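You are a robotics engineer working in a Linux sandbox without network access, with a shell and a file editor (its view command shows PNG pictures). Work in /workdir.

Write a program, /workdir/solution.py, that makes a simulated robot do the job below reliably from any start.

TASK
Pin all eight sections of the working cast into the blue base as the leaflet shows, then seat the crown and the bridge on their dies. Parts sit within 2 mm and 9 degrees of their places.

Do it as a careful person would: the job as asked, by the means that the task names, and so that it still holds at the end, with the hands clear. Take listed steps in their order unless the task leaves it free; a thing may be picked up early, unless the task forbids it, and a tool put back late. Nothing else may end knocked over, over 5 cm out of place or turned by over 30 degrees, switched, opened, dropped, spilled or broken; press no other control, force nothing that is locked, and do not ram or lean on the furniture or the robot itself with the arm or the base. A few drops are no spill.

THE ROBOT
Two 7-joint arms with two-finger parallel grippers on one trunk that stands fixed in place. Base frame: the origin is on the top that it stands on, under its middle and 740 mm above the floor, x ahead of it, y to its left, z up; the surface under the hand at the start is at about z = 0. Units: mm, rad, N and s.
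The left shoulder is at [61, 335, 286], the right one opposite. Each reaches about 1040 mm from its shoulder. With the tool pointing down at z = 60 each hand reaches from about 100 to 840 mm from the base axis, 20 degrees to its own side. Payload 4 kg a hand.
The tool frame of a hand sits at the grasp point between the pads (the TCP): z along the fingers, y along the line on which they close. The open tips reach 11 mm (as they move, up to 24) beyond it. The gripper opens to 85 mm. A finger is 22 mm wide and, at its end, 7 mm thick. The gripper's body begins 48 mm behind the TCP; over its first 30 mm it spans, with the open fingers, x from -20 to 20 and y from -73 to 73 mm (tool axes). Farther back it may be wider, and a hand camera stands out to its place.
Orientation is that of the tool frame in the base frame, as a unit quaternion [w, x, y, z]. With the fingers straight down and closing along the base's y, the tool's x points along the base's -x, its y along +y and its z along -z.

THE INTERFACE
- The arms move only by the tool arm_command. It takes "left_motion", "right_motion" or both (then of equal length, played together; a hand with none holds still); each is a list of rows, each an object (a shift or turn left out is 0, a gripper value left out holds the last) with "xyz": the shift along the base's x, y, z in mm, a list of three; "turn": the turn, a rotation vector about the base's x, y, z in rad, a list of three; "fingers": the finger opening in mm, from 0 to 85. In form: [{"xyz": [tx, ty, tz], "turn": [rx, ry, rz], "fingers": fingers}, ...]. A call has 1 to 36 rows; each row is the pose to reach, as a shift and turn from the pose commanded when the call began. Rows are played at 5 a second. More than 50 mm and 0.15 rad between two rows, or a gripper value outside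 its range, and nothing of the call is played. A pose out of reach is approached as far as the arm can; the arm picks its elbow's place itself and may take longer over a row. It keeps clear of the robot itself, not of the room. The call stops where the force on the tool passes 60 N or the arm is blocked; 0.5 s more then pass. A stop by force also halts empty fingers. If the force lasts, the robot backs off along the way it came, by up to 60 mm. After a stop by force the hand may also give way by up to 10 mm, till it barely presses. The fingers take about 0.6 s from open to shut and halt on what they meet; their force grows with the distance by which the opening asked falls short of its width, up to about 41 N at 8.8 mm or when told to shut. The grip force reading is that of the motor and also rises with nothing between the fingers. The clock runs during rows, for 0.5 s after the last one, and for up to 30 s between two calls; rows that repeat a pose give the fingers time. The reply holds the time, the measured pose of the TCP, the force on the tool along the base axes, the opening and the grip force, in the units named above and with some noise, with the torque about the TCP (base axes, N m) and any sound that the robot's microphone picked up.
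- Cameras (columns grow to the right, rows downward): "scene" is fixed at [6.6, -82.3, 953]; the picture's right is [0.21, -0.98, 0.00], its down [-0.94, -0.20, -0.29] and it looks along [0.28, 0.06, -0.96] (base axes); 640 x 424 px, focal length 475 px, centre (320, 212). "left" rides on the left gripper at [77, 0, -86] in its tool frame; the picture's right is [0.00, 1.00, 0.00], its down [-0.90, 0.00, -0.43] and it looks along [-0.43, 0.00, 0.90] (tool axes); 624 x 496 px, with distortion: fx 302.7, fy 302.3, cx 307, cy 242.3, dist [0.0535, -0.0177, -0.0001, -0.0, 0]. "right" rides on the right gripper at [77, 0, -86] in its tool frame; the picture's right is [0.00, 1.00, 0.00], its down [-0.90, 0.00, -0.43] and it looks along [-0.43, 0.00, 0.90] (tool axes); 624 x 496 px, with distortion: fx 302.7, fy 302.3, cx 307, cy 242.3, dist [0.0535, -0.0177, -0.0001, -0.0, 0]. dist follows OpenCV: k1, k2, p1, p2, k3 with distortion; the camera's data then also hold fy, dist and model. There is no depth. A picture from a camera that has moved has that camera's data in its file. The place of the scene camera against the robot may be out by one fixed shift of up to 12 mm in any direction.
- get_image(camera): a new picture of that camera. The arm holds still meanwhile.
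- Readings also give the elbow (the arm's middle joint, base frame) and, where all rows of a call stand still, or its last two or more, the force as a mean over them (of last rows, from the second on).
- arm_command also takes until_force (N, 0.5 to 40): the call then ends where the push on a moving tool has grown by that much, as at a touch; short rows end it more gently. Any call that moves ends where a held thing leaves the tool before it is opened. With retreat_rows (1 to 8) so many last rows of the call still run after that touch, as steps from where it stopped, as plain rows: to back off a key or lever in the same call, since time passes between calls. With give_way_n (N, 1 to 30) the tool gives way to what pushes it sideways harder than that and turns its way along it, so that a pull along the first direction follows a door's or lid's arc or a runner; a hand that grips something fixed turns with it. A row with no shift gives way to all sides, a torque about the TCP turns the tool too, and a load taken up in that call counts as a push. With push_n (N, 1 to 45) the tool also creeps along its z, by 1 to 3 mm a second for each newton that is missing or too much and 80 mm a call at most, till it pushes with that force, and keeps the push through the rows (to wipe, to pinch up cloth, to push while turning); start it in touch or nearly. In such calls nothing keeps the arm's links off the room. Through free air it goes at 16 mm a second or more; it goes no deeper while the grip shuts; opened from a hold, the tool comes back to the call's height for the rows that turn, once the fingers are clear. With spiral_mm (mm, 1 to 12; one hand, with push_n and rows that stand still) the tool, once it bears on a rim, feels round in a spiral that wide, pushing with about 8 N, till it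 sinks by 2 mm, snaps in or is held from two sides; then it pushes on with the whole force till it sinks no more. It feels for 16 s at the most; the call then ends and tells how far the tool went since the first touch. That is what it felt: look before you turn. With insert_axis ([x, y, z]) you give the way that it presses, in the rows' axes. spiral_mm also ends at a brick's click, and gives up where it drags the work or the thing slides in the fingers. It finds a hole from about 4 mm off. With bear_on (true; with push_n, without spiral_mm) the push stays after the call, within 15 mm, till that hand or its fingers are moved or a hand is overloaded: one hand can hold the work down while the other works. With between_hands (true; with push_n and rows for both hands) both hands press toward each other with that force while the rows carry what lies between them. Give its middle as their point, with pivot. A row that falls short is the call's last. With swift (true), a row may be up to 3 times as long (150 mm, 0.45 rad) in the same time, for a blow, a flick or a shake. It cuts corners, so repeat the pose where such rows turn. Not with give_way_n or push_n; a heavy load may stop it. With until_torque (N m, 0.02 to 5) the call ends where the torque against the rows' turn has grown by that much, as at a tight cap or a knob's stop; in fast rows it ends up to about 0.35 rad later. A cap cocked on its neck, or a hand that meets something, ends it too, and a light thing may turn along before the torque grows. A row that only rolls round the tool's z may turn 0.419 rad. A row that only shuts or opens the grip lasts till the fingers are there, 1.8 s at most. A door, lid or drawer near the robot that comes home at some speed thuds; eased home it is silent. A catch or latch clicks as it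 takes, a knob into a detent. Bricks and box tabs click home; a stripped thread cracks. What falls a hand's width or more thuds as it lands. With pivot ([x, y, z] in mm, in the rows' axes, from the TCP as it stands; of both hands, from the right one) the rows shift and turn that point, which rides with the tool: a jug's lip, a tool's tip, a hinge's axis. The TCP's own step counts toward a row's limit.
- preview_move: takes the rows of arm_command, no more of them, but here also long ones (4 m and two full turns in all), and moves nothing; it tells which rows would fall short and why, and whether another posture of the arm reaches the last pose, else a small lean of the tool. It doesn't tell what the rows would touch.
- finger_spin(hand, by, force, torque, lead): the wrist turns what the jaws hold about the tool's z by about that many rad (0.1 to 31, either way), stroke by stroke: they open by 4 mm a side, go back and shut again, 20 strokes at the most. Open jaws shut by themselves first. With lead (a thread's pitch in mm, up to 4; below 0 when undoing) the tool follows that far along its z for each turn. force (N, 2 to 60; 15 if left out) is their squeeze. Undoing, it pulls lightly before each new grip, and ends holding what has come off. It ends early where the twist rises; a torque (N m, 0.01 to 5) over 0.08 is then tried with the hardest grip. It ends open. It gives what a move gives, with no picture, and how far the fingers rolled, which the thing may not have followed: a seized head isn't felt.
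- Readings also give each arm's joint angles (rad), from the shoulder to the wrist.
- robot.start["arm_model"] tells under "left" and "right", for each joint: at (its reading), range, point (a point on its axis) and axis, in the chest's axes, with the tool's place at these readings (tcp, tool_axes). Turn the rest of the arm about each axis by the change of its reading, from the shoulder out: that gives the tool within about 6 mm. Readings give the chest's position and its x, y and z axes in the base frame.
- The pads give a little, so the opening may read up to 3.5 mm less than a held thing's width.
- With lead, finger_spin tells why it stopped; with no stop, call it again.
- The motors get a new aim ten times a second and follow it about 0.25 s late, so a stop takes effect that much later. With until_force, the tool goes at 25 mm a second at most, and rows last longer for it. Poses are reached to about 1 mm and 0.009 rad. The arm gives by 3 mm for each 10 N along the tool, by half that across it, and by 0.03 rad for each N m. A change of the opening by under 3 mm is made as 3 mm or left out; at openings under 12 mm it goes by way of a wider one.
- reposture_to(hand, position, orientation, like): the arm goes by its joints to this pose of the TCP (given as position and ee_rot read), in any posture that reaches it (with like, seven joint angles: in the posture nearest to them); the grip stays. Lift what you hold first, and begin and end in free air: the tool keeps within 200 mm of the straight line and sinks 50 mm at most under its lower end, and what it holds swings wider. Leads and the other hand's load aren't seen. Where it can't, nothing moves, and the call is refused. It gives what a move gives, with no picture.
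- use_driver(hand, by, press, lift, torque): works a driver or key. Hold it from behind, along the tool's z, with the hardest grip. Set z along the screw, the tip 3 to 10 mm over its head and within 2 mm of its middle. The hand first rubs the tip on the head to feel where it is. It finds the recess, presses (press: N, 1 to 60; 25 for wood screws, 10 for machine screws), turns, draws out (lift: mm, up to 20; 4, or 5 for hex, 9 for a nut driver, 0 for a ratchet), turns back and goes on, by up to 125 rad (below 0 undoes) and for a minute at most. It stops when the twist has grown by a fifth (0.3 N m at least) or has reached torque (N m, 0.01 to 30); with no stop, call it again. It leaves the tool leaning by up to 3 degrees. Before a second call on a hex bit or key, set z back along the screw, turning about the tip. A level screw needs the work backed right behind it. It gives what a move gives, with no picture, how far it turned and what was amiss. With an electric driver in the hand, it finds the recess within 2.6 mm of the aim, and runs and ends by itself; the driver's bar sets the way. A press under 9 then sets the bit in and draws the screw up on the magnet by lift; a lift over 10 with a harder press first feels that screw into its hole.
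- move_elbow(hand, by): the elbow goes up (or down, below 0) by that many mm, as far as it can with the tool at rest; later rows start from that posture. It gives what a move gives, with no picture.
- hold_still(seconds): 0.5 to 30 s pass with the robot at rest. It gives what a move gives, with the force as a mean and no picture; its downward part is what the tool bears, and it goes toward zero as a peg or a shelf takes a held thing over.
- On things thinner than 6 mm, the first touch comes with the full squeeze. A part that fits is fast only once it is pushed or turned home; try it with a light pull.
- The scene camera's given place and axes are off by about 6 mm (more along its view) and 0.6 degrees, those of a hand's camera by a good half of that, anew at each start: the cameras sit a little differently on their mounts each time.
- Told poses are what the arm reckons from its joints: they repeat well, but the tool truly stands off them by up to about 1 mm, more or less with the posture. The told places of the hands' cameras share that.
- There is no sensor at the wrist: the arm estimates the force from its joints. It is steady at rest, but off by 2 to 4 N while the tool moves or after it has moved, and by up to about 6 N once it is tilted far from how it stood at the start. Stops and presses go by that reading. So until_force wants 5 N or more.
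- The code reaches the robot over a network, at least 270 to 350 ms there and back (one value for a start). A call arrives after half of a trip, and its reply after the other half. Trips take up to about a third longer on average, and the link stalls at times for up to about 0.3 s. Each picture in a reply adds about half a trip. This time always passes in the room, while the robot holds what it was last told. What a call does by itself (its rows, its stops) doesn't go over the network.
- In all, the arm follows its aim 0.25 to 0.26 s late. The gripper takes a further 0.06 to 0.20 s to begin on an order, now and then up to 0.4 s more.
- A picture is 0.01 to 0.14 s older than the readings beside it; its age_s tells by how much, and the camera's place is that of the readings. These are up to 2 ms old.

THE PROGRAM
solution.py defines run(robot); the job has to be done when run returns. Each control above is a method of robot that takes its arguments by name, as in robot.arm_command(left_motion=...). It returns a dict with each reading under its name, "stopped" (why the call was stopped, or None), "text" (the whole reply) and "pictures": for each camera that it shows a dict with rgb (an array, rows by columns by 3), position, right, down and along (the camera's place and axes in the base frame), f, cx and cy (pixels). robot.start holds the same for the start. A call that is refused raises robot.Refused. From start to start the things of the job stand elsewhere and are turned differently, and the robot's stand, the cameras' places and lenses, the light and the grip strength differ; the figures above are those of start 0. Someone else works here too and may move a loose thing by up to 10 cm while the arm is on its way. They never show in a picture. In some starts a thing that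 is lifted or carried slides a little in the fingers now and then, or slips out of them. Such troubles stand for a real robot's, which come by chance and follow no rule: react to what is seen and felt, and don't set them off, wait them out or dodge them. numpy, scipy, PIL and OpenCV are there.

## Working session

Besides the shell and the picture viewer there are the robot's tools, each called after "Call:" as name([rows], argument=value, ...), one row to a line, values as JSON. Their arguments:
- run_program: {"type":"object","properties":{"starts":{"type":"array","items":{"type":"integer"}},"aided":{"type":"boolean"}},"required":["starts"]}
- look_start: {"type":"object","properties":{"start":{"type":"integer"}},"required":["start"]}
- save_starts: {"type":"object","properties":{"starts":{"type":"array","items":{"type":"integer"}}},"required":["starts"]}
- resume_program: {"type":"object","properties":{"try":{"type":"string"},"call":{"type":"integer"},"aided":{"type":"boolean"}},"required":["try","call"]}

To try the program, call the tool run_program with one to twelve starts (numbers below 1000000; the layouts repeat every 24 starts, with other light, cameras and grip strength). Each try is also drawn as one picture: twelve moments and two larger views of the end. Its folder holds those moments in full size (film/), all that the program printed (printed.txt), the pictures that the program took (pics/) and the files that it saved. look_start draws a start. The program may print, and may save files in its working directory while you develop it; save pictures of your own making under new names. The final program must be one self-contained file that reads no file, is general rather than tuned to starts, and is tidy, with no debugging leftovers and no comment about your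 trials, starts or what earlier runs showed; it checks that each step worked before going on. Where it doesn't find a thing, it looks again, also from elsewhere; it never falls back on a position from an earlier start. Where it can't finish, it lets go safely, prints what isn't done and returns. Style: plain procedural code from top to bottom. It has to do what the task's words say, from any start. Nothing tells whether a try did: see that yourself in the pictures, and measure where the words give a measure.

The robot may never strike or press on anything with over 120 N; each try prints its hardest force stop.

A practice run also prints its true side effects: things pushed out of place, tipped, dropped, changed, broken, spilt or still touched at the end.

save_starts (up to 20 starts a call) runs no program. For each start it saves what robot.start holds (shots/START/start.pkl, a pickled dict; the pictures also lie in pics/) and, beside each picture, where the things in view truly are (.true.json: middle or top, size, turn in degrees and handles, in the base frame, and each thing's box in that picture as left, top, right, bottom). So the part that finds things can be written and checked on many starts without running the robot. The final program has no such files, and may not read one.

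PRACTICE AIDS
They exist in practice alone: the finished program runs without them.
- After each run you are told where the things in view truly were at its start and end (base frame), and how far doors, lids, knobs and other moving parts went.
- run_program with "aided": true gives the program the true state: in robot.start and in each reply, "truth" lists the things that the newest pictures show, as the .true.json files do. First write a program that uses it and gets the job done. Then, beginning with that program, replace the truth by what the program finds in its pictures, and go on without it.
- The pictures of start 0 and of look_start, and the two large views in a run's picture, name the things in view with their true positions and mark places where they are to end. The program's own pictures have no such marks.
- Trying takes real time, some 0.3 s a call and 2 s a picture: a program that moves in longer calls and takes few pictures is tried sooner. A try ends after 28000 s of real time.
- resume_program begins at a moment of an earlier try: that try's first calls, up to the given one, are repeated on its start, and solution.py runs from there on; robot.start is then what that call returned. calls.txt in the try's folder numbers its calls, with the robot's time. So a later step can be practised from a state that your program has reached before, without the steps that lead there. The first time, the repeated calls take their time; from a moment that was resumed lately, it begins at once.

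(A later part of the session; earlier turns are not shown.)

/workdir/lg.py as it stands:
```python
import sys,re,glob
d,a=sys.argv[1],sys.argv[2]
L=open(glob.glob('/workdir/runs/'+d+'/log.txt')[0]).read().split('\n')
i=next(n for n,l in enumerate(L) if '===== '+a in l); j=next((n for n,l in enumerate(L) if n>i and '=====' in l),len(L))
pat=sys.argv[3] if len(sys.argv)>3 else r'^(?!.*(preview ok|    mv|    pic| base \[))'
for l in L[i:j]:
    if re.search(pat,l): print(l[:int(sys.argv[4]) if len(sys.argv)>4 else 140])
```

Call:
run_program(starts=[52,53,54,55,56,57,58,59,60,61,62,63], aided=true)

```text
start 52: the program ran to its end; ended at 1661 s after 645 calls; force stops 0; side effects: none; picture: runs/030_start52/film.png
truly, at the start (base frame, mm): green-tipped die middle [37.0, -123.0, 23.0], turned -41.0 degrees; incisor section middle [75.0, -160.0, 26.0], turned -41.0 degrees; single molar section middle [116.0, -192.0, 24.0], turned -41.0 degrees; blue-tipped die middle [85.0, -102.0, 23.0], turned -41.0 degrees; zirconia bridge middle [280.0, -409.0, 32.0], turned -10.0 degrees; toothless section middle [330.0, -418.0, 20.0], turned -10.0 degrees; three-tooth section middle [382.0, -427.0, 26.0], turned -10.0 degrees; red-tipped die middle [309.0, -365.0, 23.0], turned -10.0 degrees; two-molar section middle [368.0, -376.0, 24.0], turned -10.0 degrees; die holder middle [335.0, -394.0, 17.0], turned -10.0 degrees; leaflet middle [383.0, -87.0, 133.0], turned -58.0 degrees; die hardener bottle middle [708.0, -197.0, 55.0], turned -51.0 degrees
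truly, at the end (base frame, mm): green-tipped die middle [37.0, -123.0, 23.0], turned -41.0 degrees; incisor section middle [75.0, -160.0, 26.0], turned -41.0 degrees; single molar section middle [116.0, -192.0, 24.0], turned -41.0 degrees; blue-tipped die middle [85.0, -102.0, 23.0], turned -41.0 degrees; zirconia bridge middle [280.0, -409.0, 32.0], turned -10.0 degrees; toothless section middle [330.0, -418.0, 20.0], turned -10.0 degrees; three-tooth section middle [382.0, -427.0, 26.0], turned -10.0 degrees; red-tipped die middle [309.0, -365.0, 23.0], turned -10.0 degrees; two-molar section middle [169.0, -255.0, 11.0], turned -160.0 degrees; die holder middle [335.0, -394.0, 17.0], turned -10.0 degrees; die holder middle [92.0, -139.0, 17.0], turned -41.0 degrees; leaflet middle [383.0, -87.0, 133.0], turned -58.0 degrees
CRASH n.py", line 1712, in run
    fit_all([part for part in PARTS if part.kind != 'cap'])
    ~~~~~~~^^^^^^^^^^^^^^^^^^^^^^^^^^^^^^^^^^^^^^^^^^^^^^^^
  File "solution.py", line 1694, in fit_all
    fit_in(part)
    ~~~~~~^^^^^^
  File "solution.py", line 1757, in fit_in
    if not _fit_in(part): raise RuntimeError('gave up')
                          ^^^^^^^^^^^^^^^^^^^^^^^^^^^^^
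RuntimeError: gave up

start 53: the program ran to its end; ended at 3769 s after 1747 calls; force stops 0; side effects: none; picture: runs/030_start53/film.png
truly, at the start (base frame, mm): green-tipped die middle [14.0, -131.0, 23.0], turned -42.0 degrees; incisor section middle [51.0, -168.0, 26.0], turned -42.0 degrees; single molar section middle [91.0, -200.0, 24.0], turned -42.0 degrees; blue-tipped die middle [62.0, -110.0, 23.0], turned -42.0 degrees; metal crown middle [107.0, -150.0, 32.0], turned -42.0 degrees; zirconia bridge middle [199.0, -327.0, 32.0], turned -40.0 degrees; red-tipped die middle [246.0, -304.0, 23.0], turned -40.0 degrees; two-molar section middle [292.0, -343.0, 24.0], turned -40.0 degrees; leaflet middle [332.0, 23.0, 133.0], turned -38.0 degrees; die holder middle [254.0, -342.0, 17.0], turned -40.0 degrees; die hardener bottle middle [708.0, -197.0, 55.0], turned -51.0 degrees
truly, at the end (base frame, mm): green-tipped die middle [270.0, -197.0, 67.0], turned 35.0 degrees; incisor section middle [230.0, -200.0, 70.0], turned -37.0 degrees; single molar section middle [235.0, -146.0, 68.0], turned -131.0 degrees; blue-tipped die middle [254.0, -205.0, 67.0], turned 16.0 degrees; metal crown middle [340.0, -261.0, 6.0], turned -44.0 degrees; zirconia bridge middle [263.0, -200.0, 82.0], turned 26.0 degrees; toothless section middle [261.0, -202.0, 64.0], turned 26.0 degrees; three-tooth section middle [220.0, -172.0, 70.0], turned -106.0 degrees; red-tipped die middle [227.0, -155.0, 67.0], turned -125.0 degrees; two-molar section middle [283.0, -186.0, 68.0], turned 41.0 degrees; leaflet middle [333.0, 23.0, 133.0], turned -38.0 degrees; die holder middle [254.0, -342.0, 17.0], turned -40.0 degrees; die holder middle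 [68.0, -147.0, 17.0], turned -42.0 degrees
CRASH .kind == 'cap' and pinned.issuperset(part.teeth)])
    ~~~~~~~^^^^^^^^^^^^^^^^^^^^^^^^^^^^^^^^^^^^^^^^^^^^^^^^^^^^^^^^^^^^^^^^^^^^^^^^^^^^^^^^^^
  File "solution.py", line 1694, in fit_all
    fit_in(part)
    ~~~~~~^^^^^^
  File "solution.py", line 1757, in fit_in
    if not _fit_in(part): raise RuntimeError('gave up')
                          ^^^^^^^^^^^^^^^^^^^^^^^^^^^^^
RuntimeError: gave up

start 54: the program ran to its end; ended at 2312 s after 1073 calls; force stops 0; side effects: none; picture: runs/030_start54/film.png
truly, at the start (base frame, mm): green-tipped die middle [199.0, 170.0, 23.0], turned -101.0 degrees; incisor section middle [186.0, 120.0, 26.0], turned -101.0 degrees; single molar section middle [179.0, 68.0, 24.0], turned -101.0 degrees; blue-tipped die middle [242.0, 140.0, 23.0], turned -101.0 degrees; metal crown middle [230.0, 81.0, 32.0], turned -101.0 degrees; zirconia bridge middle [91.0, -121.0, 32.0], turned -89.0 degrees; toothless section middle [92.0, -172.0, 20.0], turned -89.0 degrees; three-tooth section middle [92.0, -224.0, 26.0], turned -89.0 degrees; red-tipped die middle [139.0, -141.0, 23.0], turned -89.0 degrees; two-molar section middle [140.0, -201.0, 24.0], turned -89.0 degrees; leaflet middle [461.0, -128.0, 133.0], turned -99.0 degrees; die holder middle [213.0, 115.0, 17.0], turned -101.0 degrees; die holder middle [116.0, -171.0, 17.0], turned -89.0 degrees
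truly, at the end (base frame, mm): green-tipped die middle [251.0, -130.0, 67.0], turned -10.0 degrees; incisor section middle [221.0, -104.0, 70.0], turned -83.0 degrees; single molar section middle [263.0, -69.0, 68.0], turned -177.0 degrees; blue-tipped die middle [234.0, -124.0, 67.0], turned -29.0 degrees; metal crown middle [252.0, -70.0, 82.0], turned -171.0 degrees; zirconia bridge middle [244.0, -127.0, 82.0], turned -20.0 degrees; toothless section middle [242.0, -128.0, 64.0], turned -19.0 degrees; three-tooth section middle [234.0, -76.0, 70.0], turned -150.0 degrees; red-tipped die middle [252.0, -70.0, 67.0], turned -170.0 degrees; two-molar section middle [269.0, -132.0, 68.0], turned -4.0 degrees
All sections, the bridge and the crown are seated.

start 55: the program ran to its end; ended at 1926 s after 820 calls; force stops 0; side effects: none; picture: runs/030_start55/film.png
truly, at the start (base frame, mm): green-tipped die middle [75.0, -53.0, 23.0], turned -77.0 degrees; incisor section middle [84.0, -104.0, 26.0], turned -77.0 degrees; single molar section middle [98.0, -154.0, 24.0], turned -77.0 degrees; blue-tipped die middle [127.0, -64.0, 23.0], turned -77.0 degrees; metal crown middle [140.0, -122.0, 32.0], turned -77.0 degrees; zirconia bridge middle [352.0, -330.0, 32.0], turned -31.0 degrees; toothless section middle [396.0, -357.0, 20.0], turned -31.0 degrees; three-tooth section middle [441.0, -384.0, 26.0], turned -31.0 degrees; red-tipped die middle [395.0, -300.0, 23.0], turned -31.0 degrees; two-molar section middle [446.0, -331.0, 24.0], turned -31.0 degrees; leaflet middle [388.0, -32.0, 133.0], turned -45.0 degrees; die holder middle [408.0, -336.0, 17.0], turned -31.0 degrees; die hardener bottle middle [709.0, -197.0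, 55.0], turned -51.0 degrees
truly, at the end (base frame, mm): green-tipped die middle [270.0, -197.0, 67.0], turned 35.0 degrees; incisor section middle [230.0, -200.0, 70.0], turned -38.0 degrees; single molar section middle [235.0, -145.0, 68.0], turned -130.0 degrees; blue-tipped die middle [253.0, -205.0, 67.0], turned 16.0 degrees; metal crown middle [228.0, -155.0, 82.0], turned -127.0 degrees; zirconia bridge middle [262.0, -201.0, 82.0], turned 25.0 degrees; toothless section middle [261.0, -202.0, 64.0], turned 27.0 degrees; three-tooth section middle [220.0, -171.0, 70.0], turned -105.0 degrees; red-tipped die middle [228.0, -155.0, 67.0], turned -125.0 degrees; two-molar section middle [283.0, -186.0, 68.0], turned 42.0 degrees
All sections, the bridge and the crown are seated.

start 56: the program ran to its end; ended at 723 s after 300 calls; force stops 0; side effects: none; picture: runs/030_start56/film.png
truly, at the start (base frame, mm): green-tipped die middle [164.0, -23.0, 23.0], turned -73.0 degrees; incisor section middle [176.0, -73.0, 26.0], turned -73.0 degrees; single molar section middle [194.0, -122.0, 24.0], turned -73.0 degrees; zirconia bridge middle [262.0, -308.0, 32.0], turned -114.0 degrees; toothless section middle [241.0, -355.0, 20.0], turned -114.0 degrees; three-tooth section middle [219.0, -402.0, 26.0], turned -114.0 degrees; red-tipped die middle [297.0, -347.0, 23.0], turned -114.0 degrees; two-molar section middle [272.0, -401.0, 24.0], turned -114.0 degrees; dowel pins box middle [542.0, -670.0, 25.0], turned -87.0 degrees; die hardener bottle middle [562.0, -540.0, 55.0], turned -96.0 degrees; leaflet middle [466.0, -237.0, 133.0], turned -87.0 degrees; die holder middle [263.0, -364.0, 17.0], turned -114.0 degrees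; die holder middle [202.0, -65.0, 17.0], turned -73.0 degrees
truly, at the end (base frame, mm): green-tipped die middle [164.0, -23.0, 23.0], turned -73.0 degrees; incisor section middle [176.0, -73.0, 26.0], turned -73.0 degrees; single molar section middle [214.0, -151.0, 6.0], turned -158.0 degrees; blue-tipped die middle [216.0, -30.0, 23.0], turned -73.0 degrees; metal crown middle [234.0, -87.0, 32.0], turned -73.0 degrees; zirconia bridge middle [262.0, -308.0, 32.0], turned -114.0 degrees; toothless section middle [241.0, -355.0, 20.0], turned -114.0 degrees; three-tooth section middle [219.0, -402.0, 26.0], turned -114.0 degrees; red-tipped die middle [297.0, -347.0, 23.0], turned -114.0 degrees; two-molar section middle [269.0, -231.0, 68.0], turned -3.0 degrees; die holder middle [202.0, -65.0, 17.0], turned -73.0 degrees; die holder middle [263.0, -364.0, 17.0], turned -114.0 degrees; leaflet middle [466.0, -237.0, 133.0], turned -87.0 degrees; dowel pins box middle [542.0, -670.0, 25.0], turned -87.0 degrees
CRASH n.py", line 1712, in run
    fit_all([part for part in PARTS if part.kind != 'cap'])
    ~~~~~~~^^^^^^^^^^^^^^^^^^^^^^^^^^^^^^^^^^^^^^^^^^^^^^^^
  File "solution.py", line 1694, in fit_all
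    fit_in(part)
    ~~~~~~^^^^^^
  File "solution.py", line 1757, in fit_in
    if not _fit_in(part): raise RuntimeError('gave up')
                          ^^^^^^^^^^^^^^^^^^^^^^^^^^^^^
RuntimeError: gave up

start 57: the program ran to its end; ended at 1549 s after 635 calls; force stops 0; side effects: none; picture: runs/030_start57/film.png
truly, at the start (base frame, mm): green-tipped die middle [166.0, 69.0, 23.0], turned -114.0 degrees; incisor section middle [143.0, 23.0, 26.0], turned -113.0 degrees; single molar section middle [124.0, -26.0, 24.0], turned -114.0 degrees; blue-tipped die middle [201.0, 30.0, 23.0], turned -114.0 degrees; metal crown middle [177.0, -25.0, 32.0], turned -114.0 degrees; zirconia bridge middle [166.0, -358.0, 32.0], turned -87.0 degrees; toothless section middle [168.0, -409.0, 20.0], turned -87.0 degrees; three-tooth section middle [170.0, -461.0, 26.0], turned -87.0 degrees; red-tipped die middle [215.0, -376.0, 23.0], turned -87.0 degrees; two-molar section middle [217.0, -436.0, 24.0], turned -87.0 degrees; leaflet middle [434.0, -195.0, 133.0], turned -99.0 degrees; die hardener bottle middle [562.0, -540.0, 55.0], turned -96.0 degrees; die holder middle [192.0, -407.0, 17.0], turned -87.0 degrees; dowel pins box middle [542.0, -670.0, 25.0], turned -87.0 degrees
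truly, at the end (base frame, mm): green-tipped die middle [166.0, 69.0, 23.0], turned -114.0 degrees; incisor section middle [221.0, -204.0, 70.0], turned -83.0 degrees; single molar section middle [263.0, -169.0, 68.0], turned -177.0 degrees; blue-tipped die middle [234.0, -224.0, 67.0], turned -28.0 degrees; metal crown middle [177.0, -25.0, 32.0], turned -114.0 degrees; zirconia bridge middle [191.0, -332.0, 32.0], turned -83.0 degrees; toothless section middle [225.0, -257.0, 10.0], turned -34.0 degrees; three-tooth section middle [234.0, -176.0, 70.0], turned -150.0 degrees; red-tipped die middle [241.0, -347.0, 23.0], turned -83.0 degrees; two-molar section middle [269.0, -231.0, 68.0], turned -4.0 degrees; die holder middle [221.0, -379.0, 17.0], turned -83.0 degrees; leaflet middle [434.0, -195.0, 133.0], turned -99.0 degrees; die holder middle [167.0, 12.0, 17.0], turned -114.0 degrees; dowel pins box middle [542.0, -670.0, 25.0], turned -87.0 degrees; die hardener bottle middle [562.0, -540.0, 55.0], turned -96.0 degrees
CRASH n.py", line 1712, in run
    fit_all([part for part in PARTS if part.kind != 'cap'])
    ~~~~~~~^^^^^^^^^^^^^^^^^^^^^^^^^^^^^^^^^^^^^^^^^^^^^^^^
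  File "solution.py", line 1694, in fit_all
    fit_in(part)
    ~~~~~~^^^^^^
  File "solution.py", line 1757, in fit_in
    if not _fit_in(part): raise RuntimeError('gave up')
                          ^^^^^^^^^^^^^^^^^^^^^^^^^^^^^
RuntimeError: gave up

start 58: the program ran to its end; ended at 1665 s after 765 calls; force stops 0; side effects: none; picture: runs/030_start58/film.png
truly, at the start (base frame, mm): green-tipped die middle [208.0, 14.0, 23.0], turned -71.0 degrees; incisor section middle [222.0, -36.0, 26.0], turned -71.0 degrees; single molar section middle [242.0, -84.0, 24.0], turned -71.0 degrees; blue-tipped die middle [260.0, 9.0, 23.0], turned -71.0 degrees; metal crown middle [280.0, -47.0, 32.0], turned -71.0 degrees; zirconia bridge middle [207.0, -392.0, 32.0], turned -68.0 degrees; toothless section middle [226.0, -439.0, 20.0], turned -68.0 degrees; three-tooth section middle [246.0, -487.0, 26.0], turned -68.0 degrees; red-tipped die middle [259.0, -393.0, 23.0], turned -68.0 degrees; two-molar section middle [282.0, -448.0, 24.0], turned -68.0 degrees; die hardener bottle middle [562.0, -540.0, 55.0], turned -96.0 degrees; dowel pins box middle [542.0, -670.0, 25.0], turned -87.0 degrees; leaflet middle [460.0, -234.0, 133.0], turned -97.0 degrees; die holder middle [248.0, -430.0, 17.0], turned -68.0 degrees; die holder middle [248.0, -27.0, 17.0], turned -71.0 degrees
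truly, at the end (base frame, mm): green-tipped die middle [252.0, -230.0, 67.0], turned -10.0 degrees; incisor section middle [222.0, -204.0, 70.0], turned -82.0 degrees; single molar section middle [263.0, -169.0, 68.0], turned -177.0 degrees; blue-tipped die middle [234.0, -224.0, 67.0], turned -29.0 degrees; metal crown middle [251.0, -171.0, 82.0], turned -170.0 degrees; zirconia bridge middle [244.0, -228.0, 82.0], turned -19.0 degrees; toothless section middle [242.0, -228.0, 64.0], turned -18.0 degrees; three-tooth section middle [234.0, -177.0, 70.0], turned -150.0 degrees; red-tipped die middle [251.0, -170.0, 67.0], turned -170.0 degrees; two-molar section middle [269.0, -231.0, 68.0], turned -4.0 degrees; die holder middle [249.0, -430.0, 17.0], turned -68.0 degrees; dowel pins box middle [542.0, -670.0, 25.0], turned -87.0 degrees
All sections, the bridge and the crown are seated.

start 59: the program ran to its end; ended at 2730 s after 1190 calls; force stops 0; side effects: none; picture: runs/030_start59/film.png
truly, at the start (base frame, mm): green-tipped die middle [66.0, -105.0, 23.0], turned -12.0 degrees; incisor section middle [117.0, -119.0, 26.0], turned -12.0 degrees; single molar section middle [168.0, -127.0, 24.0], turned -12.0 degrees; blue-tipped die middle [97.0, -63.0, 23.0], turned -12.0 degrees; metal crown middle [156.0, -75.0, 32.0], turned -12.0 degrees; zirconia bridge middle [215.0, -420.0, 32.0], turned -11.0 degrees; toothless section middle [265.0, -430.0, 20.0], turned -11.0 degrees; three-tooth section middle [317.0, -440.0, 26.0], turned -11.0 degrees; red-tipped die middle [245.0, -377.0, 23.0], turned -11.0 degrees; two-molar section middle [304.0, -389.0, 24.0], turned -11.0 degrees; leaflet middle [379.0, -29.0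, 133.0], turned -47.0 degrees; die hardener bottle middle [708.0, -197.0, 55.0], turned -51.0 degrees; die holder middle [270.0, -406.0, 17.0], turned -11.0 degrees; dowel pins box middle [786.0, -303.0, 25.0], turned -42.0 degrees
truly, at the end (base frame, mm): green-tipped die middle [269.0, -197.0, 67.0], turned 35.0 degrees; incisor section middle [230.0, -200.0, 70.0], turned -38.0 degrees; single molar section middle [235.0, -146.0, 68.0], turned -131.0 degrees; blue-tipped die middle [253.0, -205.0, 67.0], turned 17.0 degrees; zirconia bridge middle [442.0, -461.0, 4.0], turned 93.0 degrees; toothless section middle [261.0, -202.0, 64.0], turned 27.0 degrees; three-tooth section middle [220.0, -172.0, 70.0], turned -105.0 degrees; red-tipped die middle [227.0, -155.0, 67.0], turned -125.0 degrees; two-molar section middle [283.0, -186.0, 68.0], turned 41.0 degrees; die holder middle [270.0, -406.0, 17.0], turned -12.0 degrees; die hardener bottle middle [708.0, -197.0, 55.0], turned -51.0 degrees; leaflet middle [379.0, -29.0, 133.0], turned -47.0 degrees
CRASH .kind == 'cap' and pinned.issuperset(part.teeth)])
    ~~~~~~~^^^^^^^^^^^^^^^^^^^^^^^^^^^^^^^^^^^^^^^^^^^^^^^^^^^^^^^^^^^^^^^^^^^^^^^^^^^^^^^^^^
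  File "solution.py", line 1694, in fit_all
    fit_in(part)
    ~~~~~~^^^^^^
  File "solution.py", line 1757, in fit_in
    if not _fit_in(part): raise RuntimeError('gave up')
                          ^^^^^^^^^^^^^^^^^^^^^^^^^^^^^
RuntimeError: gave up

start 60: the program ran to its end; ended at 713 s after 304 calls; force stops 0; side effects: dies end on the floor; picture: runs/030_start60/film.png
truly, at the start (base frame, mm): green-tipped die middle [129.0, -9.0, 23.0], turned -69.0 degrees; incisor section middle [145.0, -59.0, 26.0], turned -69.0 degrees; single molar section middle [167.0, -106.0, 24.0], turned -69.0 degrees; toothless section middle [273.0, -336.0, 20.0], turned -9.0 degrees; three-tooth section middle [325.0, -344.0, 26.0], turned -9.0 degrees; red-tipped die middle [252.0, -283.0, 23.0], turned -9.0 degrees; two-molar section middle [311.0, -293.0, 24.0], turned -9.0 degrees; leaflet middle [422.0, -30.0, 133.0], turned -43.0 degrees; die holder middle [277.0, -312.0, 17.0], turned -9.0 degrees; die hardener bottle middle [708.0, -197.0, 55.0], turned -51.0 degrees
truly, at the end (base frame, mm): green-tipped die middle [129.0, -9.0, 23.0], turned -69.0 degrees; incisor section middle [145.0, -59.0, 26.0], turned -69.0 degrees; blue-tipped die middle [182.0, -12.0, 23.0], turned -69.0 degrees; metal crown middle [204.0, -68.0, 32.0], turned -69.0 degrees; zirconia bridge middle [223.0, -327.0, 32.0], turned -9.0 degrees; toothless section middle [273.0, -336.0, 20.0], turned -9.0 degrees; three-tooth section middle [325.0, -344.0, 26.0], turned -9.0 degrees; red-tipped die middle [252.0, -283.0, 23.0], turned -9.0 degrees; two-molar section middle [283.0, -186.0, 68.0], turned 42.0 degrees; die holder middle [171.0, -49.0,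 17.0], turned -69.0 degrees; die holder middle [277.0, -312.0, 17.0], turned -9.0 degrees; leaflet middle [422.0, -30.0, 133.0], turned -43.0 degrees
CRASH n.py", line 1712, in run
    fit_all([part for part in PARTS if part.kind != 'cap'])
    ~~~~~~~^^^^^^^^^^^^^^^^^^^^^^^^^^^^^^^^^^^^^^^^^^^^^^^^
  File "solution.py", line 1694, in fit_all
    fit_in(part)
    ~~~~~~^^^^^^
  File "solution.py", line 1757, in fit_in
    if not _fit_in(part): raise RuntimeError('gave up')
                          ^^^^^^^^^^^^^^^^^^^^^^^^^^^^^
RuntimeError: gave up

start 61: the program ran to its end; ended at 1533 s after 689 calls; force stops 0; side effects: none; picture: runs/030_start61/film.png
truly, at the start (base frame, mm): green-tipped die middle [242.0, 13.0, 23.0], turned -117.0 degrees; incisor section middle [215.0, -32.0, 26.0], turned -117.0 degrees; single molar section middle [194.0, -79.0, 24.0], turned -117.0 degrees; blue-tipped die middle [274.0, -28.0, 23.0], turned -117.0 degrees; zirconia bridge middle [219.0, -362.0, 32.0], turned -89.0 degrees; toothless section middle [220.0, -413.0, 20.0], turned -89.0 degrees; red-tipped die middle [268.0, -383.0, 23.0], turned -89.0 degrees; two-molar section middle [268.0, -442.0, 24.0], turned -89.0 degrees; die hardener bottle middle [562.0, -540.0, 55.0], turned -96.0 degrees; dowel pins box middle [542.0, -670.0, 25.0], turned -87.0 degrees; leaflet middle [467.0, -238.0, 133.0], turned -93.0 degrees; die holder middle [244.0, -413.0, 17.0], turned -89.0 degrees; die holder middle [240.0, -44.0, 17.0], turned -117.0 degrees
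truly, at the end (base frame, mm): green-tipped die middle [252.0, -230.0, 67.0], turned -10.0 degrees; incisor section middle [221.0, -204.0, 70.0], turned -82.0 degrees; single molar section middle [263.0, -169.0, 68.0], turned -176.0 degrees; blue-tipped die middle [234.0, -224.0, 67.0], turned -29.0 degrees; metal crown middle [251.0, -170.0, 82.0], turned -169.0 degrees; zirconia bridge middle [244.0, -228.0, 82.0], turned -20.0 degrees; toothless section middle [242.0, -228.0, 64.0], turned -19.0 degrees; three-tooth section middle [234.0, -177.0, 70.0], turned -150.0 degrees; red-tipped die middle [251.0, -170.0, 67.0], turned -170.0 degrees; two-molar section middle [269.0, -231.0, 68.0], turned -4.0 degrees; dowel pins box middle [542.0, -670.0, 25.0], turned -87.0 degrees; die holder middle [245.0, -413.0, 17.0], turned -89.0 degrees
All sections, the bridge and the crown are seated.

start 62: the program ran to its end; ended at 3092 s after 1370 calls; force stops 0; side effects: none; picture: runs/030_start62/film.png
truly, at the start (base frame, mm): green-tipped die middle [191.0, 110.0, 23.0], turned -83.0 degrees; incisor section middle [194.0, 58.0, 26.0], turned -83.0 degrees; single molar section middle [203.0, 7.0, 24.0], turned -83.0 degrees; zirconia bridge middle [217.0, -253.0, 32.0], turned -126.0 degrees; toothless section middle [187.0, -295.0, 20.0], turned -126.0 degrees; three-tooth section middle [157.0, -337.0, 26.0], turned -126.0 degrees; red-tipped die middle [244.0, -298.0, 23.0], turned -126.0 degrees; two-molar section middle [209.0, -347.0, 24.0], turned -126.0 degrees; die hardener bottle middle [512.0, -490.0, 55.0], turned -96.0 degrees; leaflet middle [458.0, -199.0, 133.0], turned -89.0 degrees; dowel pins box middle [492.0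, -620.0, 25.0], turned -87.0 degrees; die holder middle [207.0, -309.0, 17.0], turned -126.0 degrees; die holder middle [221.0, 62.0, 17.0], turned -83.0 degrees
truly, at the end (base frame, mm): green-tipped die middle [201.0, -180.0, 67.0], turned -10.0 degrees; incisor section middle [171.0, -154.0, 70.0], turned -83.0 degrees; single molar section middle [213.0, -119.0, 68.0], turned -177.0 degrees; blue-tipped die middle [184.0, -174.0, 67.0], turned -27.0 degrees; zirconia bridge middle [281.0, -273.0, 22.0], turned 177.0 degrees; toothless section middle [192.0, -178.0, 64.0], turned -18.0 degrees; three-tooth section middle [184.0, -127.0, 70.0], turned -149.0 degrees; red-tipped die middle [265.0, -317.0, 23.0], turned 137.0 degrees; two-molar section middle [219.0, -182.0, 68.0], turned -3.0 degrees; die holder middle [243.0, -303.0, 17.0], turned -116.0 degrees; leaflet middle [458.0, -199.0, 133.0], turned -89.0 degrees; die hardener bottle middle [512.0, -490.0, 55.0], turned -96.0 degrees; die holder middle [221.0, 62.0, 17.0], turned -83.0 degrees; dowel pins box middle [492.0, -620.0, 25.0], turned -87.0 degrees
CRASH n.py", line 1712, in run
    fit_all([part for part in PARTS if part.kind != 'cap'])
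    ~~~~~~~^^^^^^^^^^^^^^^^^^^^^^^^^^^^^^^^^^^^^^^^^^^^^^^^
  File "solution.py", line 1694, in fit_all
    fit_in(part)
    ~~~~~~^^^^^^
  File "solution.py", line 1757, in fit_in
    if not _fit_in(part): raise RuntimeError('gave up')
                          ^^^^^^^^^^^^^^^^^^^^^^^^^^^^^
RuntimeError: gave up

start 63: the program ran to its end; ended at 1699 s after 757 calls; force stops 0; side effects: none; picture: runs/030_start63/film.png
truly, at the start (base frame, mm): green-tipped die middle [131.0, -39.0, 23.0], turned -100.0 degrees; incisor section middle [119.0, -90.0, 26.0], turned -100.0 degrees; single molar section middle [113.0, -142.0, 24.0], turned -100.0 degrees; blue-tipped die middle [174.0, -69.0, 23.0], turned -100.0 degrees; metal crown middle [164.0, -129.0, 32.0], turned -100.0 degrees; zirconia bridge middle [289.0, -341.0, 32.0], turned -96.0 degrees; toothless section middle [284.0, -392.0, 20.0], turned -96.0 degrees; three-tooth section middle [279.0, -444.0, 26.0], turned -96.0 degrees; red-tipped die middle [335.0, -367.0, 23.0], turned -96.0 degrees; two-molar section middle [329.0, -427.0, 24.0], turned -96.0 degrees; leaflet middle [490.0, -189.0, 133.0], turned -93.0 degrees; die hardener bottle middle [562.0, -540.0, 55.0], turned -96.0 degrees; dowel pins box middle [542.0, -670.0, 25.0], turned -87.0 degrees; die holder middle [308.0, -395.0, 17.0], turned -96.0 degrees
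truly, at the end (base frame, mm): green-tipped die middle [251.0, -230.0, 67.0], turned -10.0 degrees; incisor section middle [221.0, -204.0, 70.0], turned -83.0 degrees; single molar section middle [263.0, -169.0, 68.0], turned -176.0 degrees; metal crown middle [252.0, -171.0, 82.0], turned 9.0 degrees; zirconia bridge middle [243.0, -227.0, 82.0], turned -20.0 degrees; three-tooth section middle [234.0, -177.0, 70.0], turned -150.0 degrees; red-tipped die middle [252.0, -170.0, 67.0], turned -171.0 degrees; two-molar section middle [269.0, -232.0, 68.0], turned -4.0 degrees; dowel pins box middle [542.0, -670.0, 25.0], turned -87.0 degrees
All sections, the bridge and the crown are seated.
```

```bash
cd /workdir && python rec.py 030 "" 900
```

```text
52 two-molar section  drop [ 284 -185 137 ] LOST s0.72! #21L 62 [313 -241 11] 90 -74 T[318 -241 11] RELAY l2.1 rf0.57 rf0.5 s0.74 s0.18! #29L 56 [238 -299 11] 90 98 T[234 -300 11] RELAY l0.8 rf0.64 rf0.58! s0.73 s0.23! #37L 52 [238 -300 11] 89 58 T[236 -304 11] RELAY l0.8 rf0.57 rf0.48 s0.73 s0.26! #45L 47 [238 -299 11] 90 -9 T[239 -305 11] RELAY r6.6 rf0.55 rf0.61 s0.72! #53L 65 [200  -459 11] 90 162 T[195 -460 11] RELAY r1.6 rf0.61 rf0.61 s0.69! #61L 62 [199 -460 11] 91 148 T[194 -460 11] RELAY r1.6 rf0.68 rf0.59 s0.72 s0.28 s0.27! #69L 63 [200 -459 11] 90 -9 T[200 -454 11] RELAY r1.6! r2.4 rf0.59 rf0.56 s0.72! #77L 57 [238 -300  11] 90 -83 T[234 -300 11] RELAY l1.4 rf0.64 rf0.54 s0.71 s0.34! #85L 47 [238 -300 11] 91 -27 T[243 -304 11] RELAY l0.8! rf0.56 rf0.51 s0.71 s0.24! #93L 52 [238 -300 11] 91 23 T[244 -301 11] RELAY l0.8! rf0.62 rf0.46 s0.72 s0.15! #101L 48 [238 -301 11] 91 93 T[243 -298 11] RELAY l0 …3 T[243 -298 11] RELAY l0.8 rf0.49 rf0.0
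53 blue die  drop [ 88 -125 136 ] LOST s0.26! #36L 57 [62 -109 26] 2 -42 T[62 -110 23] l1.8! in-0.1
53 crown  drop[ 340 -259 7 34 5 s0.35! #136L 62 [340 -260 5] 96 35 T[340 -261 6] RELAY r3.6!! r4.1!!! r4.3!!! r5.0!!! r6.0!!! r6.2!!! RELAY r6.6!!! r7.0!!! r7.0!!! r7.2!!! r7.3!!! r7.6!!! RELAY r8.7!!!
54 single molar section  drop [196 40 136 ] LOST s0.64! #29L 55 [179 68 28] 3 77 T[179 68 24] l1.0 in0.0
54 blue die  drop [241 109 136 ] LOST s0.25! #52L 51 [241  139 26] 5 -102 T[242 139 23] l1.8! in0.2
54 toothless section  drop [ 152 -132 136 ] LOST s0.65! #65L 64 [178 -79 3] 90 142 T[182 -76 4] RELAY l7.7! rf0.88 rf0.0 s0.64! #73L 61 [300 259 3] 90 88 T[305 259 4] RELAY l2.1 rf0.72 rf0.6 s0.65! #81L 68 [299 260 3] 90 1 T[300 255 4] RELAY l1.9! rf0.71 rf0.69 s0.64! #89L 53 [299 260 3] 90 -97 T[295 260 4] RELAY l6.0! rf0.73 rf0.65 s0.64! #97L 6 [301 244 3] 90 -164 T[299 249 4] RELAY r6.3 rf0.57 rf0.53 s0.65! #105L 67 [429  239 3] 91 92 T[434 239 4] RELAY r2.1! rf0.74 rf0.63 s0.61 s0.53 s0.53! #113L 7 [259 -459 3] 91 -83 T[255 -460 4] RELAY r5.9! rf0.84 rf0.76 s0.62 s0.52 s0.51! #121L 6 [260 -475 3] 91 -169 T[259 -471 4] r6.7 rf0.62 rf0.7 in4.2 l2.5 in6.9
54 green die  drop [210 107 136 ] LOST s0.66! #139L 69 [201 115 25] 110 67 T[205 114 26] r6.3! rf0.6 rf0.48 in4.2 r1.8! in2.3!
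55 toothless section  drop [ 344 -295 136 ] LOST s0.7! #49L 61 [379 -276 21] 90 -46 T[376 -279 22] RELAY l4.3 rf1.0 rf0.99 s0.64 s0.29 s0.28! #57L 66 [260 -421 3] 89 20 T[260 -426 4] l6.2 rf0.71 rf0.68 in9.6 in9.3 r2.5 in4.8
55 bridge  drop [ 317 -279 136 ] LOST s0.63 s0.54 s0.23! #90L 49 [276 -285 3] 0 171 T[277 -286 4] l3.2 rf0.55 rf0.7 in-0.4
55 crown  drop [ 205 -132 136 ] LOST s0.43! #103L 79 [154 -194 3] 0 95 T[155 -195 4] l3.0! rf0.77 rf0.85 in-0.2! NOT! s0.49! #117L 53 [170  -90 24] 76 14 T[170 -92 32] RELAY l6.6 rf0.17 s0.49! #124L 53 [169 -90 24 ] 76 13 T[170 -92 32] RELAY l6.6! rf0.53 rf0.49 s0.43 s0.29 s0.27! #132L 74 [258 -421 3] 0 80 T[259 -421 4] l4.2 rf0.97 rf0.72 in0.1
56 two-molar section  drop [ 264 -267 137 ] LOST s0.78! #16L 6 [350  -194 6] 99 -93 T[345 -194 8] RELAY l2.1 rf0.83 rf0.7! s0.78! #24L 56 [299 119 7] 100 89 T[295 120 8] l4.9 rf0.68 rf0.71 in6.7 NOT! s0.71! #38L 7 [268 -231 79] 0 177 T[269 -232 74] l0.8! rf0.73 rf0.7 in1.1
56 single molar section  drop [ 231 -147 136 ] LOST! s0.62 s0.33!! #50L 54 [217 -149 7] 90 108 T[214 -151 6] RELAY
57 two-molar section  drop [ 257 -299 136 ] LOST s0.72!! #24L 58 [290 -380 11] 178 -150 T[290 -380 17] RELAY l6.5 rf0.68 rf0.5! s0.78! #32L 5 [379 178 6] 97 -44 T[375 175 8] RELAY l1.9 rf0.58 rf0.51 s0.78! #40L 71 [380 180 7] 98 90 T[385 181 8] r5.4 rf0.76 rf0.72 in2.1
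57 three-tooth section  drop [ 206 -406 136 ] LOST! s0.64 #58L 51 [105 -424 7] 104 176 T[104 -420 8] RELAY r7.1 rf0.69 rf0.71! s0.78! #66L 66 [380 180  7] 105 88 T[383 180 8] r6.5! rf0.73 rf0.73 in3.7
57 incisor section  drop [156 -23 136 ] LOST s0.66 s0.45! #79L 3 False T[63 49 10]! #82L 62 [65 51 10] 106 -29 T[63 49 10] r8.3 rf0.75 rf0.75 in8.2 l3.3 in0.2
57 toothless section  drop [ 218 -303 136 ] LOST s0.49 s0.2! #105L 44 [222 -260 7] 108 -34 T[225 -257 10] RELAY RELAY RELAY
58 single molar section  drop [ 263 -169 132 ] LOST s0.66! #26L 74 [273 -204 69] 99 40 T[271 -201 70] RELAY r2.0 rf0.71 rf0.76 s0.62! #34L 75 [299 160 7 ] 99 0 T[300 166 8] r5.2 rf0.74 rf0.76 in3.5 NOT! s0.62! #48L 67 [242  -84 31] 2 108 T[243 -84 27] r1.1! rf0.72 rf0.66 in0.0
58 green die  drop [221 -66 136 ] LOST s0.64 s0.2! #81L 62 [256 -135  5] 102 66 T[257 -138 7] RELAY r2.9 rf0.86 rf0.8! s0.68! #89L 68 [290 160  5] 89 67 T[295 160 5] RELAY r1.7! rf0.78 rf0.76 s0.69! #97L 74 [299 160 5] 90 -99 T[296 161 5] r4.8!! r5.1!! r5.6!! r5.6!! r5.6!! l5.8 rf0.83 rf0.83 in4.9 l1.8 in4.6
59 two-molar section  drop [ 299 -348 136 ] LOST s0.76! #21L 61 [303 -388 28] 2 169 T[304 -388 24] r0.9 in-0.2
59 toothless section  drop [ 265 -200 136 ] LOST s0.51! #54L 68 [286  -254 7] 90 -126 T[282 -252 7] r5.5!! r5.6! rf0.83 rf0.87 in2.7 r2.3 in2.7
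59 green die  drop [ 86 -114 137 ] LOST! s0.36! #72L 63 [66 -105 26] 2 -12 T[66 -105 23] l1.8 in4.6!
59 bridge  drop [ 268 -198 136 ] LOST s0.63 s0.39 s0.38! #96L 43 [355 -235 5] 120 122 T[357 -236 4] RELAY r5.8 rf0.37 rf0.36 s0.64 s0.3 s0.22! #104L 5 [442 -459  4 ] 179 -50 T[443 -459 4] RELAY r2.8! rf0.54 rf0.65 s0.67 s0.38 s0.22! #112L 44 [439 -461 5] 81 -135 T[440 -460 4] RELAY r5.2 rf0.29 rf0.24! s0.65 s0.54 s0.33! #120L 53 [440 -459  4] 179 2 T[441 -459 4] RELAY r2.7! rf0.45 rf0.54 s0.65 s0.46 s0.25! #128L 46 [441  -460 5] 80 -94 T[441 -460 4] r7.0 rf0.26 rf0.0 s0.63 s0.49 s0.32! #136L 46 [502 -414  4 ] 179 -120 T[503 -414 4] RELAY r2.8 rf0.5 rf0.51 s0.65 s0.42 s0.18! #144L 43 [439 -459 4 ] 180 -176 T[441 -460 4] RELAY r2.8! rf0.5 rf0.54 s0.63 s0.45 s0.26! #152L 44 [439 -460 5] 81 43 T[440 -461 4] r6.5! rf0.51 rf0.43 in6.4 in6.7 in6.7 in6.3 in6.0 in6.1 in6.7 in6.0 s0.64 s0.41 s0.19! #176L 47 [440 -459 4 ] 180 49 T[441 -460 4] RELAY r2.8 rf0.47 rf0.54 s0.64 s0.37 s0.21! #184L 47 [440  -460 4  …4 T[441 -461 4] RELAY r2.8 rf0.43 rf0.54
60 single molar section  drop [ 218 -136 136 ] LOST s0.72! #21L 56 [158 -194 5] 90 -94 T[155 -193 6] RELAY l2.1!! l2.4 rf0.61 rf0.66! #29L 3 False T[-231 120 -734]! s0.51 #40L 3 False T[-231 120 -734] #43L 3 False T[-231 120 -734]!! #49L 3 False T[-231 120 -734]!! #55L 3 False T[-231 120 -734]
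61 single molar section  drop [ 246 -146 136 ] LOST s0.72 #26L 54 [162 -177 5] 90 74 T[161 -182 6] RELAY l3.4 rf0.65 rf0.59 s0.72! #34L 45 [159 100  5] 89 -22 T[156 96 6] r5.3 rf0.61 rf0.61 in5.0 NOT! s0.65! #50L 45 [193  -79  29] 2 78 T[194 -79 25] r1.4 rf0.59 rf0.5 in-0.9
61 crown  drop [244 -89 136 ] LOST s0.44! #113L 9 [173 -182  3] 0 117 T[173 -182 4] l5.1! rf0.93 rf0.87 in-0.5
62 two-molar section  drop [ 226 -228 136 ] LOST s0.64! #19L 64 [-29 -187 7 ] 98 103 T[-33 -188 8] l5.0 rf0.67 rf0.77 in6.2 refused! refused! NOT! s0.68! #39L 6 [218 -181 79] 1 176 T[219 -181 74] l2.3 rf0.65 rf0.63 in4.0!
62 single molar section  drop [202 -3 136 ] LOST s0.65! #55L 63 [202 6 28] 1 -85 T[203 7 24] l1.0 in0.3
62 three-tooth section  drop [ 184 -126 132 ] LOST s0.77!! #67L 77 [122 -296 12] 90 -134 T[122 -295 12] RELAY l16. rf0.7 rf0.68 s0.74! #75L 6 [436 246 12] 90 -11 T[436 244 12] l4.5 rf0.58 rf0.0 s0.77! #83L 68 [406 207 7] 105 -19 T[406 206 8] RELAY l3.0! rf0.72 rf0.62! s0.78! #91L 64 [339 159 7] 105 134 T[342 163 8] r8.0 rf0.72 rf0.74 in4.3
62 blue die  drop [ 190 -179 131 ] LOST s0.66! #109L 58 [334 -188 3] 90 -171 T[335 -184 4] RELAY l5.9 rf0.72 rf0.75! s0.66! #117L 66 [440 240 3] 90 -132 T[438 244 4] r6.1 r7.1 RELAY l2.0 rf0.81 rf0.84 s0.67! #125L 64 [339 159 3] 90 139 T[342 163 4] r5.8 rf0.71 rf0.75 in7.8 l2.4 in-0.0
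62 toothless section  drop [ 220 -280 136 ] LOST s0.66! #143L 76 [170 -268 3] 90 -160 T[171 -263 4] RELAY l3.4 l4.1 l4.3! l4.4!! l4.4 l5.3 RELAY l6.9! rf0.83 rf0.73 s0.64! #151L 71 [340  159 3] 90 176 T[341 166 4] l5.7! rf0.77 rf0.7 in6.9 NOT! s0.49! #165L 52 [223 -297 27] 4 78 T[226 -297 21] l2.2 rf0.73 rf0.73 in3.0
62 green die  drop [196 -60 136 ] LOST s0.63 s0.59! #178L 68 [213 -40 5] 90 -128 T[210 -38 6] RELAY l1.7 rf0.74 rf0.65! s0.68! #186L 64 [440 239 5] 90 137 T[443 243 6] r5.8! r7.3!! RELAY l5.3 rf0.75 rf0.82 s0.67! #194L 7 [439 262 5] 91 13 T[439 261 5] l4.9 rf0.75 rf0.76 in8.2 l1.8 in3.9
63 crown  drop[ 194 5 -147 4 30 5 LOST! s0.4!! #81L 63 [200 -150 3] 0 -129 T[200 -151 4] l4.6! rf0.81 rf0.55 in-0.6 NOT! s0.51! #95L 5 [163 -128 23] 77 163 T[163 -129 32] l6.2 r7.6 rf0.43 rf0.34 in-2.2 NOT! s0.45! #109L 62 [190 -142 3] 0 100 T[190 -143 4] RELAY l8.4! l8.7!! l9.0!! l9.2!! l9.2!! l8.4 rf0.76 rf0.52 s0.41! #117L 81 [258 37 3] 0 -25 T[259 38 4] l2.7!! r2.9 rf0.64 rf0.71 in-0.2
```

```bash
cd /workdir && python lg.py 030_start53 crown '^(?!.*(preview ok))' 200 | head -40; echo; python lg.py 030_start63 crown '^(?!.*(preview ok))' 200 | head -24
```

```text
 794.7 ===== crown
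 794.7 plan 2.34 left [ 0.  0. -1.] [ 2.23 -0.   39.88] 11.7 1.333333333333333
 800.4     mv l [ 108.1 -150.2  153.5] [-0.2  0.5  0.6] F [2.0, -0.1, -2.6] gap 70.9 0.0  
 800.4     pic 65
 800.4 locate left holder [0.16 0.08 0.  ] -0.01 0.87 0.86
 802.9     mv l [ 108.2 -150.1  153.1] [-0.1  0.5  0. ] F [2.0, -0.1, -2.6] gap 19.4 0.0  
 804.1     mv l [ 109.3 -151.   148.1] [ 0.8 -0.2  0. ] F [1.1, -0.5, -0.1] gap 19.4 0.0  
 807.3     mv l [ 108.2 -150.8   89. ] [-0.3 -0.   0.1] F [1.7, 1.5, -0.6] gap 19.4 0.0  
 807.3     pic 66
 807.3 locate left holder [ 0.29 -0.34  0.  ] -0.05 0.66 0.07
 809.2     mv l [ 108.1 -150.9   83.5] [-0.4  0.3 -0.4] F [1.0, 1.8, 0.9] gap 19.4 0.0  
 811.5     mv l [ 109.1 -151.2   52.7] [ 0.6  0.  -0.2] F [0.9, 0.2, 0.9] gap 19.4 0.0  
 812.8     mv l [ 109.  -151.1   52.6] [ 0.5  0.1 -0.3] F [1.6, 0.7, 0.7] gap 13.7 0.0  
 814.0     mv l [ 109.  -151.1   52.6] [ 0.5  0.1 -0.3] F [1.6, 0.8, 0.8] gap 11.5 20.0  
 815.7     mv l [ 108.7 -151.5   69.4] [ 0.2 -0.3  0.5] F [2.5, -0.7, -2.9] gap 11.5 19.8  
 817.3 HOOK [ 125. -152.  136.]
 818.7     mv l [ 124.5 -152.   136. ] [0.3 0.  0. ] F [0.4, 0.3, -0.5] gap 7.6 0.0  
 820.5     mv l [ 124.5 -151.9  135.9] [ 0.   0.1 -0.1] F [0.4, 0.4, -0.6] gap 3.2 0.1  
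 821.5     mv l [ 124.5 -151.9  135.9] [ 0.   0.1 -0.1] F [0.4, 0.4, -0.5] gap 0.0 32.6  
 821.5 LOST [ 124.5 -151.9    0. ]
 826.7     mv l [ 123.9 -151.9  243.9] [-0.6  0.  -0.1] F [1.8, -0.5, -1.0] gap 0.0 33.0  
 828.3     mv l [ 123.8 -151.7  243.5] [-0.5  0.2 -0.5] F [1.8, -0.4, -1.1] gap 85.0 0.1  
 829.6     mv l [ 123.8 -151.7  243.5] [-0.7  0.2 -0.5] F [1.8, -0.4, -1.0] gap 85.0 0.1  
 829.6     pic 67
 835.5     mv l [ 125.3 -151.7  244.2] [0.8 0.2 0.2] F [1.0, 0.4, -0.7] gap 85.0 0.1  
 836.5     mv l [ 125.2 -151.7  244.3] [0.7 0.2 0.3] F [0.9, 0.5, -0.6] gap 85.0 0.1  
 837.7     mv l [ 125.2 -151.7  244.3] [0.7 0.2 0.3] F [1.0, 0.5, -0.7] gap 85.0 0.0  
 837.7     pic 68
 843.7     mv l [ 124.9 -152.2  244. ] [ 0.4 -0.3  0. ] F [1.0, -0.2, 0.0] gap 85.0 0.1  
 844.8     mv l [ 124.9 -152.2  244.1] [ 0.4 -0.3  0.1] F [0.9, -0.2, 0.0] gap 85.0 0.0  
 846.0     mv l [ 124.9 -152.2  244.1] [ 0.4 -0.3  0.1] F [1.0, -0.2, 0.0] gap 85.0 0.1  
 846.0     pic 69
 846.0 base [-0.2   0.34] [-0.02  0.  ] -0.07 1
 846.0 base [0.04 0.2 ] [0.01 0.03] 0.0 2
 846.0 base [-0.05  0.45] [ 0. -0.] 0.06 0
 846.0 spot [200.5  -6.9   5. ] 0.4
 846.0 preview left hand would fall short: row 7, 8, 9, 10 (row 7: joint 6, 7 at its end (1 is at the shoulder); short by 4.0 mm and 1.71 rad; another posture of the arm reaches the last pose)
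 850.3     mv l [ 123.9 -152.   380. ] [-0.7 -0.   0. ] F [1.7, 0.3, -0.6] gap 85.0 0.0  
 866.3     mv l [200.   -6.9 379.6] [-0.5 -0.  -0.4] F [2.0, 0.5, -1.0] gap 85.0 0.0  
 869.1     mv l [200.7  -6.6 136. ] [0.2 0.3 0. ] F [0.4, 0.5, -1.3] gap 85.0 0.1  

 793.0 ===== crown
 793.0 plan 2.34 left [ 0.  0. -1.] [ 2.23 -0.   39.88] 11.7 1.333333333333333
 799.6     mv l [ 163.1 -130.6  153.1] [-0.1  0.2  0.2] F [0.8, -0.5, -1.0] gap 70.8 0.0  
 799.6     pic 67
 799.6 locate left holder [ 0.26 -0.15  0.  ] -0.29 0.89 0.89
 802.0     mv l [ 163.1 -130.6  152.7] [-0.1  0.1 -0.2] F [0.9, -0.5, -1.1] gap 20.0 0.1  
 803.2     mv l [ 163.4 -131.1  147.8] [ 0.6  0.  -0.1] F [3.0, 1.2, 1.3] gap 20.0 0.1  
 806.4     mv l [ 162.8 -131.4   88.8] [-0.  -0.3 -0.1] F [1.5, 0.0, -1.2] gap 20.0 0.0  
 806.4     pic 68
 806.4 locate left holder [-0.15 -0.06  0.  ] -0.09 0.8 0.04
 808.4     mv l [ 162.4 -131.2   83.6] [-0.4 -0.2 -0.3] F [2.1, 0.2, 0.1] gap 20.0 0.1  
 810.6     mv l [ 162.2 -130.8   53. ] [-0.6  0.2  0.1] F [1.1, 0.2, 0.5] gap 20.0 0.0  
 811.9     mv l [ 162.3 -130.8   53.2] [-0.5  0.2  0.3] F [1.1, 0.2, 0.6] gap 14.1 0.0  
 813.3     mv l [ 162.3 -130.8   53.1] [-0.5  0.2  0.2] F [1.2, 0.4, 0.6] gap 11.7 18.8  
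 814.9     mv l [ 162.4 -131.1   68.9] [-0.4 -0.1  0. ] F [1.6, -0.3, -1.8] gap 11.7 19.2  
 817.5 HOOK [ 213. -154.  136.]
 818.9     mv l [ 212.9 -154.1  135.5] [-0.4 -0.1 -0.5] F [0.9, 0.7, -1.0] gap 7.7 0.1  
 820.5     mv l [ 213.1 -154.2  136.5] [ 0.2 -0.1  1. ] F [1.2, 0.5, -1.6] gap 3.3 0.0  
 822.0     mv l [ 213.1 -154.2  136.4] [ 0.2 -0.1  0.9] F [1.1, 0.5, -1.6] gap 0.0 30.5  
 822.0 LOST [ 213.1 -154.2    0. ]
 827.4     mv l [ 213.7 -154.1  136.1] [0.7 0.1 0.1] F [1.6, -0.7, -2.4] gap 0.0 30.5  
 832.1     mv l [ 213.4 -154.   244.9] [0.3 0.2 0.9] F [2.7, 0.0, -0.2] gap 0.0 30.3  
 833.7     mv l [ 213.3 -154.2  244.5] [ 0.1 -0.1  0.2] F [2.8, 0.1, -0.3] gap 85.1 0.0  
 834.9     mv l [ 213.3 -154.2  244.5] [0.2 0.  0.5] F [2.7, 0.1, -0.2] gap 85.1 0.0  Traceback (most recent call last):
  File "/workdir/lg.py", line 7, in <module>
    if re.search(pat,l): print(l[:int(sys.argv[4]) if len(sys.argv)>4 else 140])
                         ~~~~~^^^^^^^^^^^^^^^^^^^^^^^^^^^^^^^^^^^^^^^^^^^^^^^^^^
BrokenPipeError: [Errno 32] Broken pipe
Traceback (most recent call last):
  File "/workdir/lg.py", line 7, in <module>
    if re.search(pat,l): print(l[:int(sys.argv[4]) if len(sys.argv)>4 else 140])
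                         ~~~~~^^^^^^^^^^^^^^^^^^^^^^^^^^^^^^^^^^^^^^^^^^^^^^^^^^
BrokenPipeError: [Errno 32] Broken pipe
```

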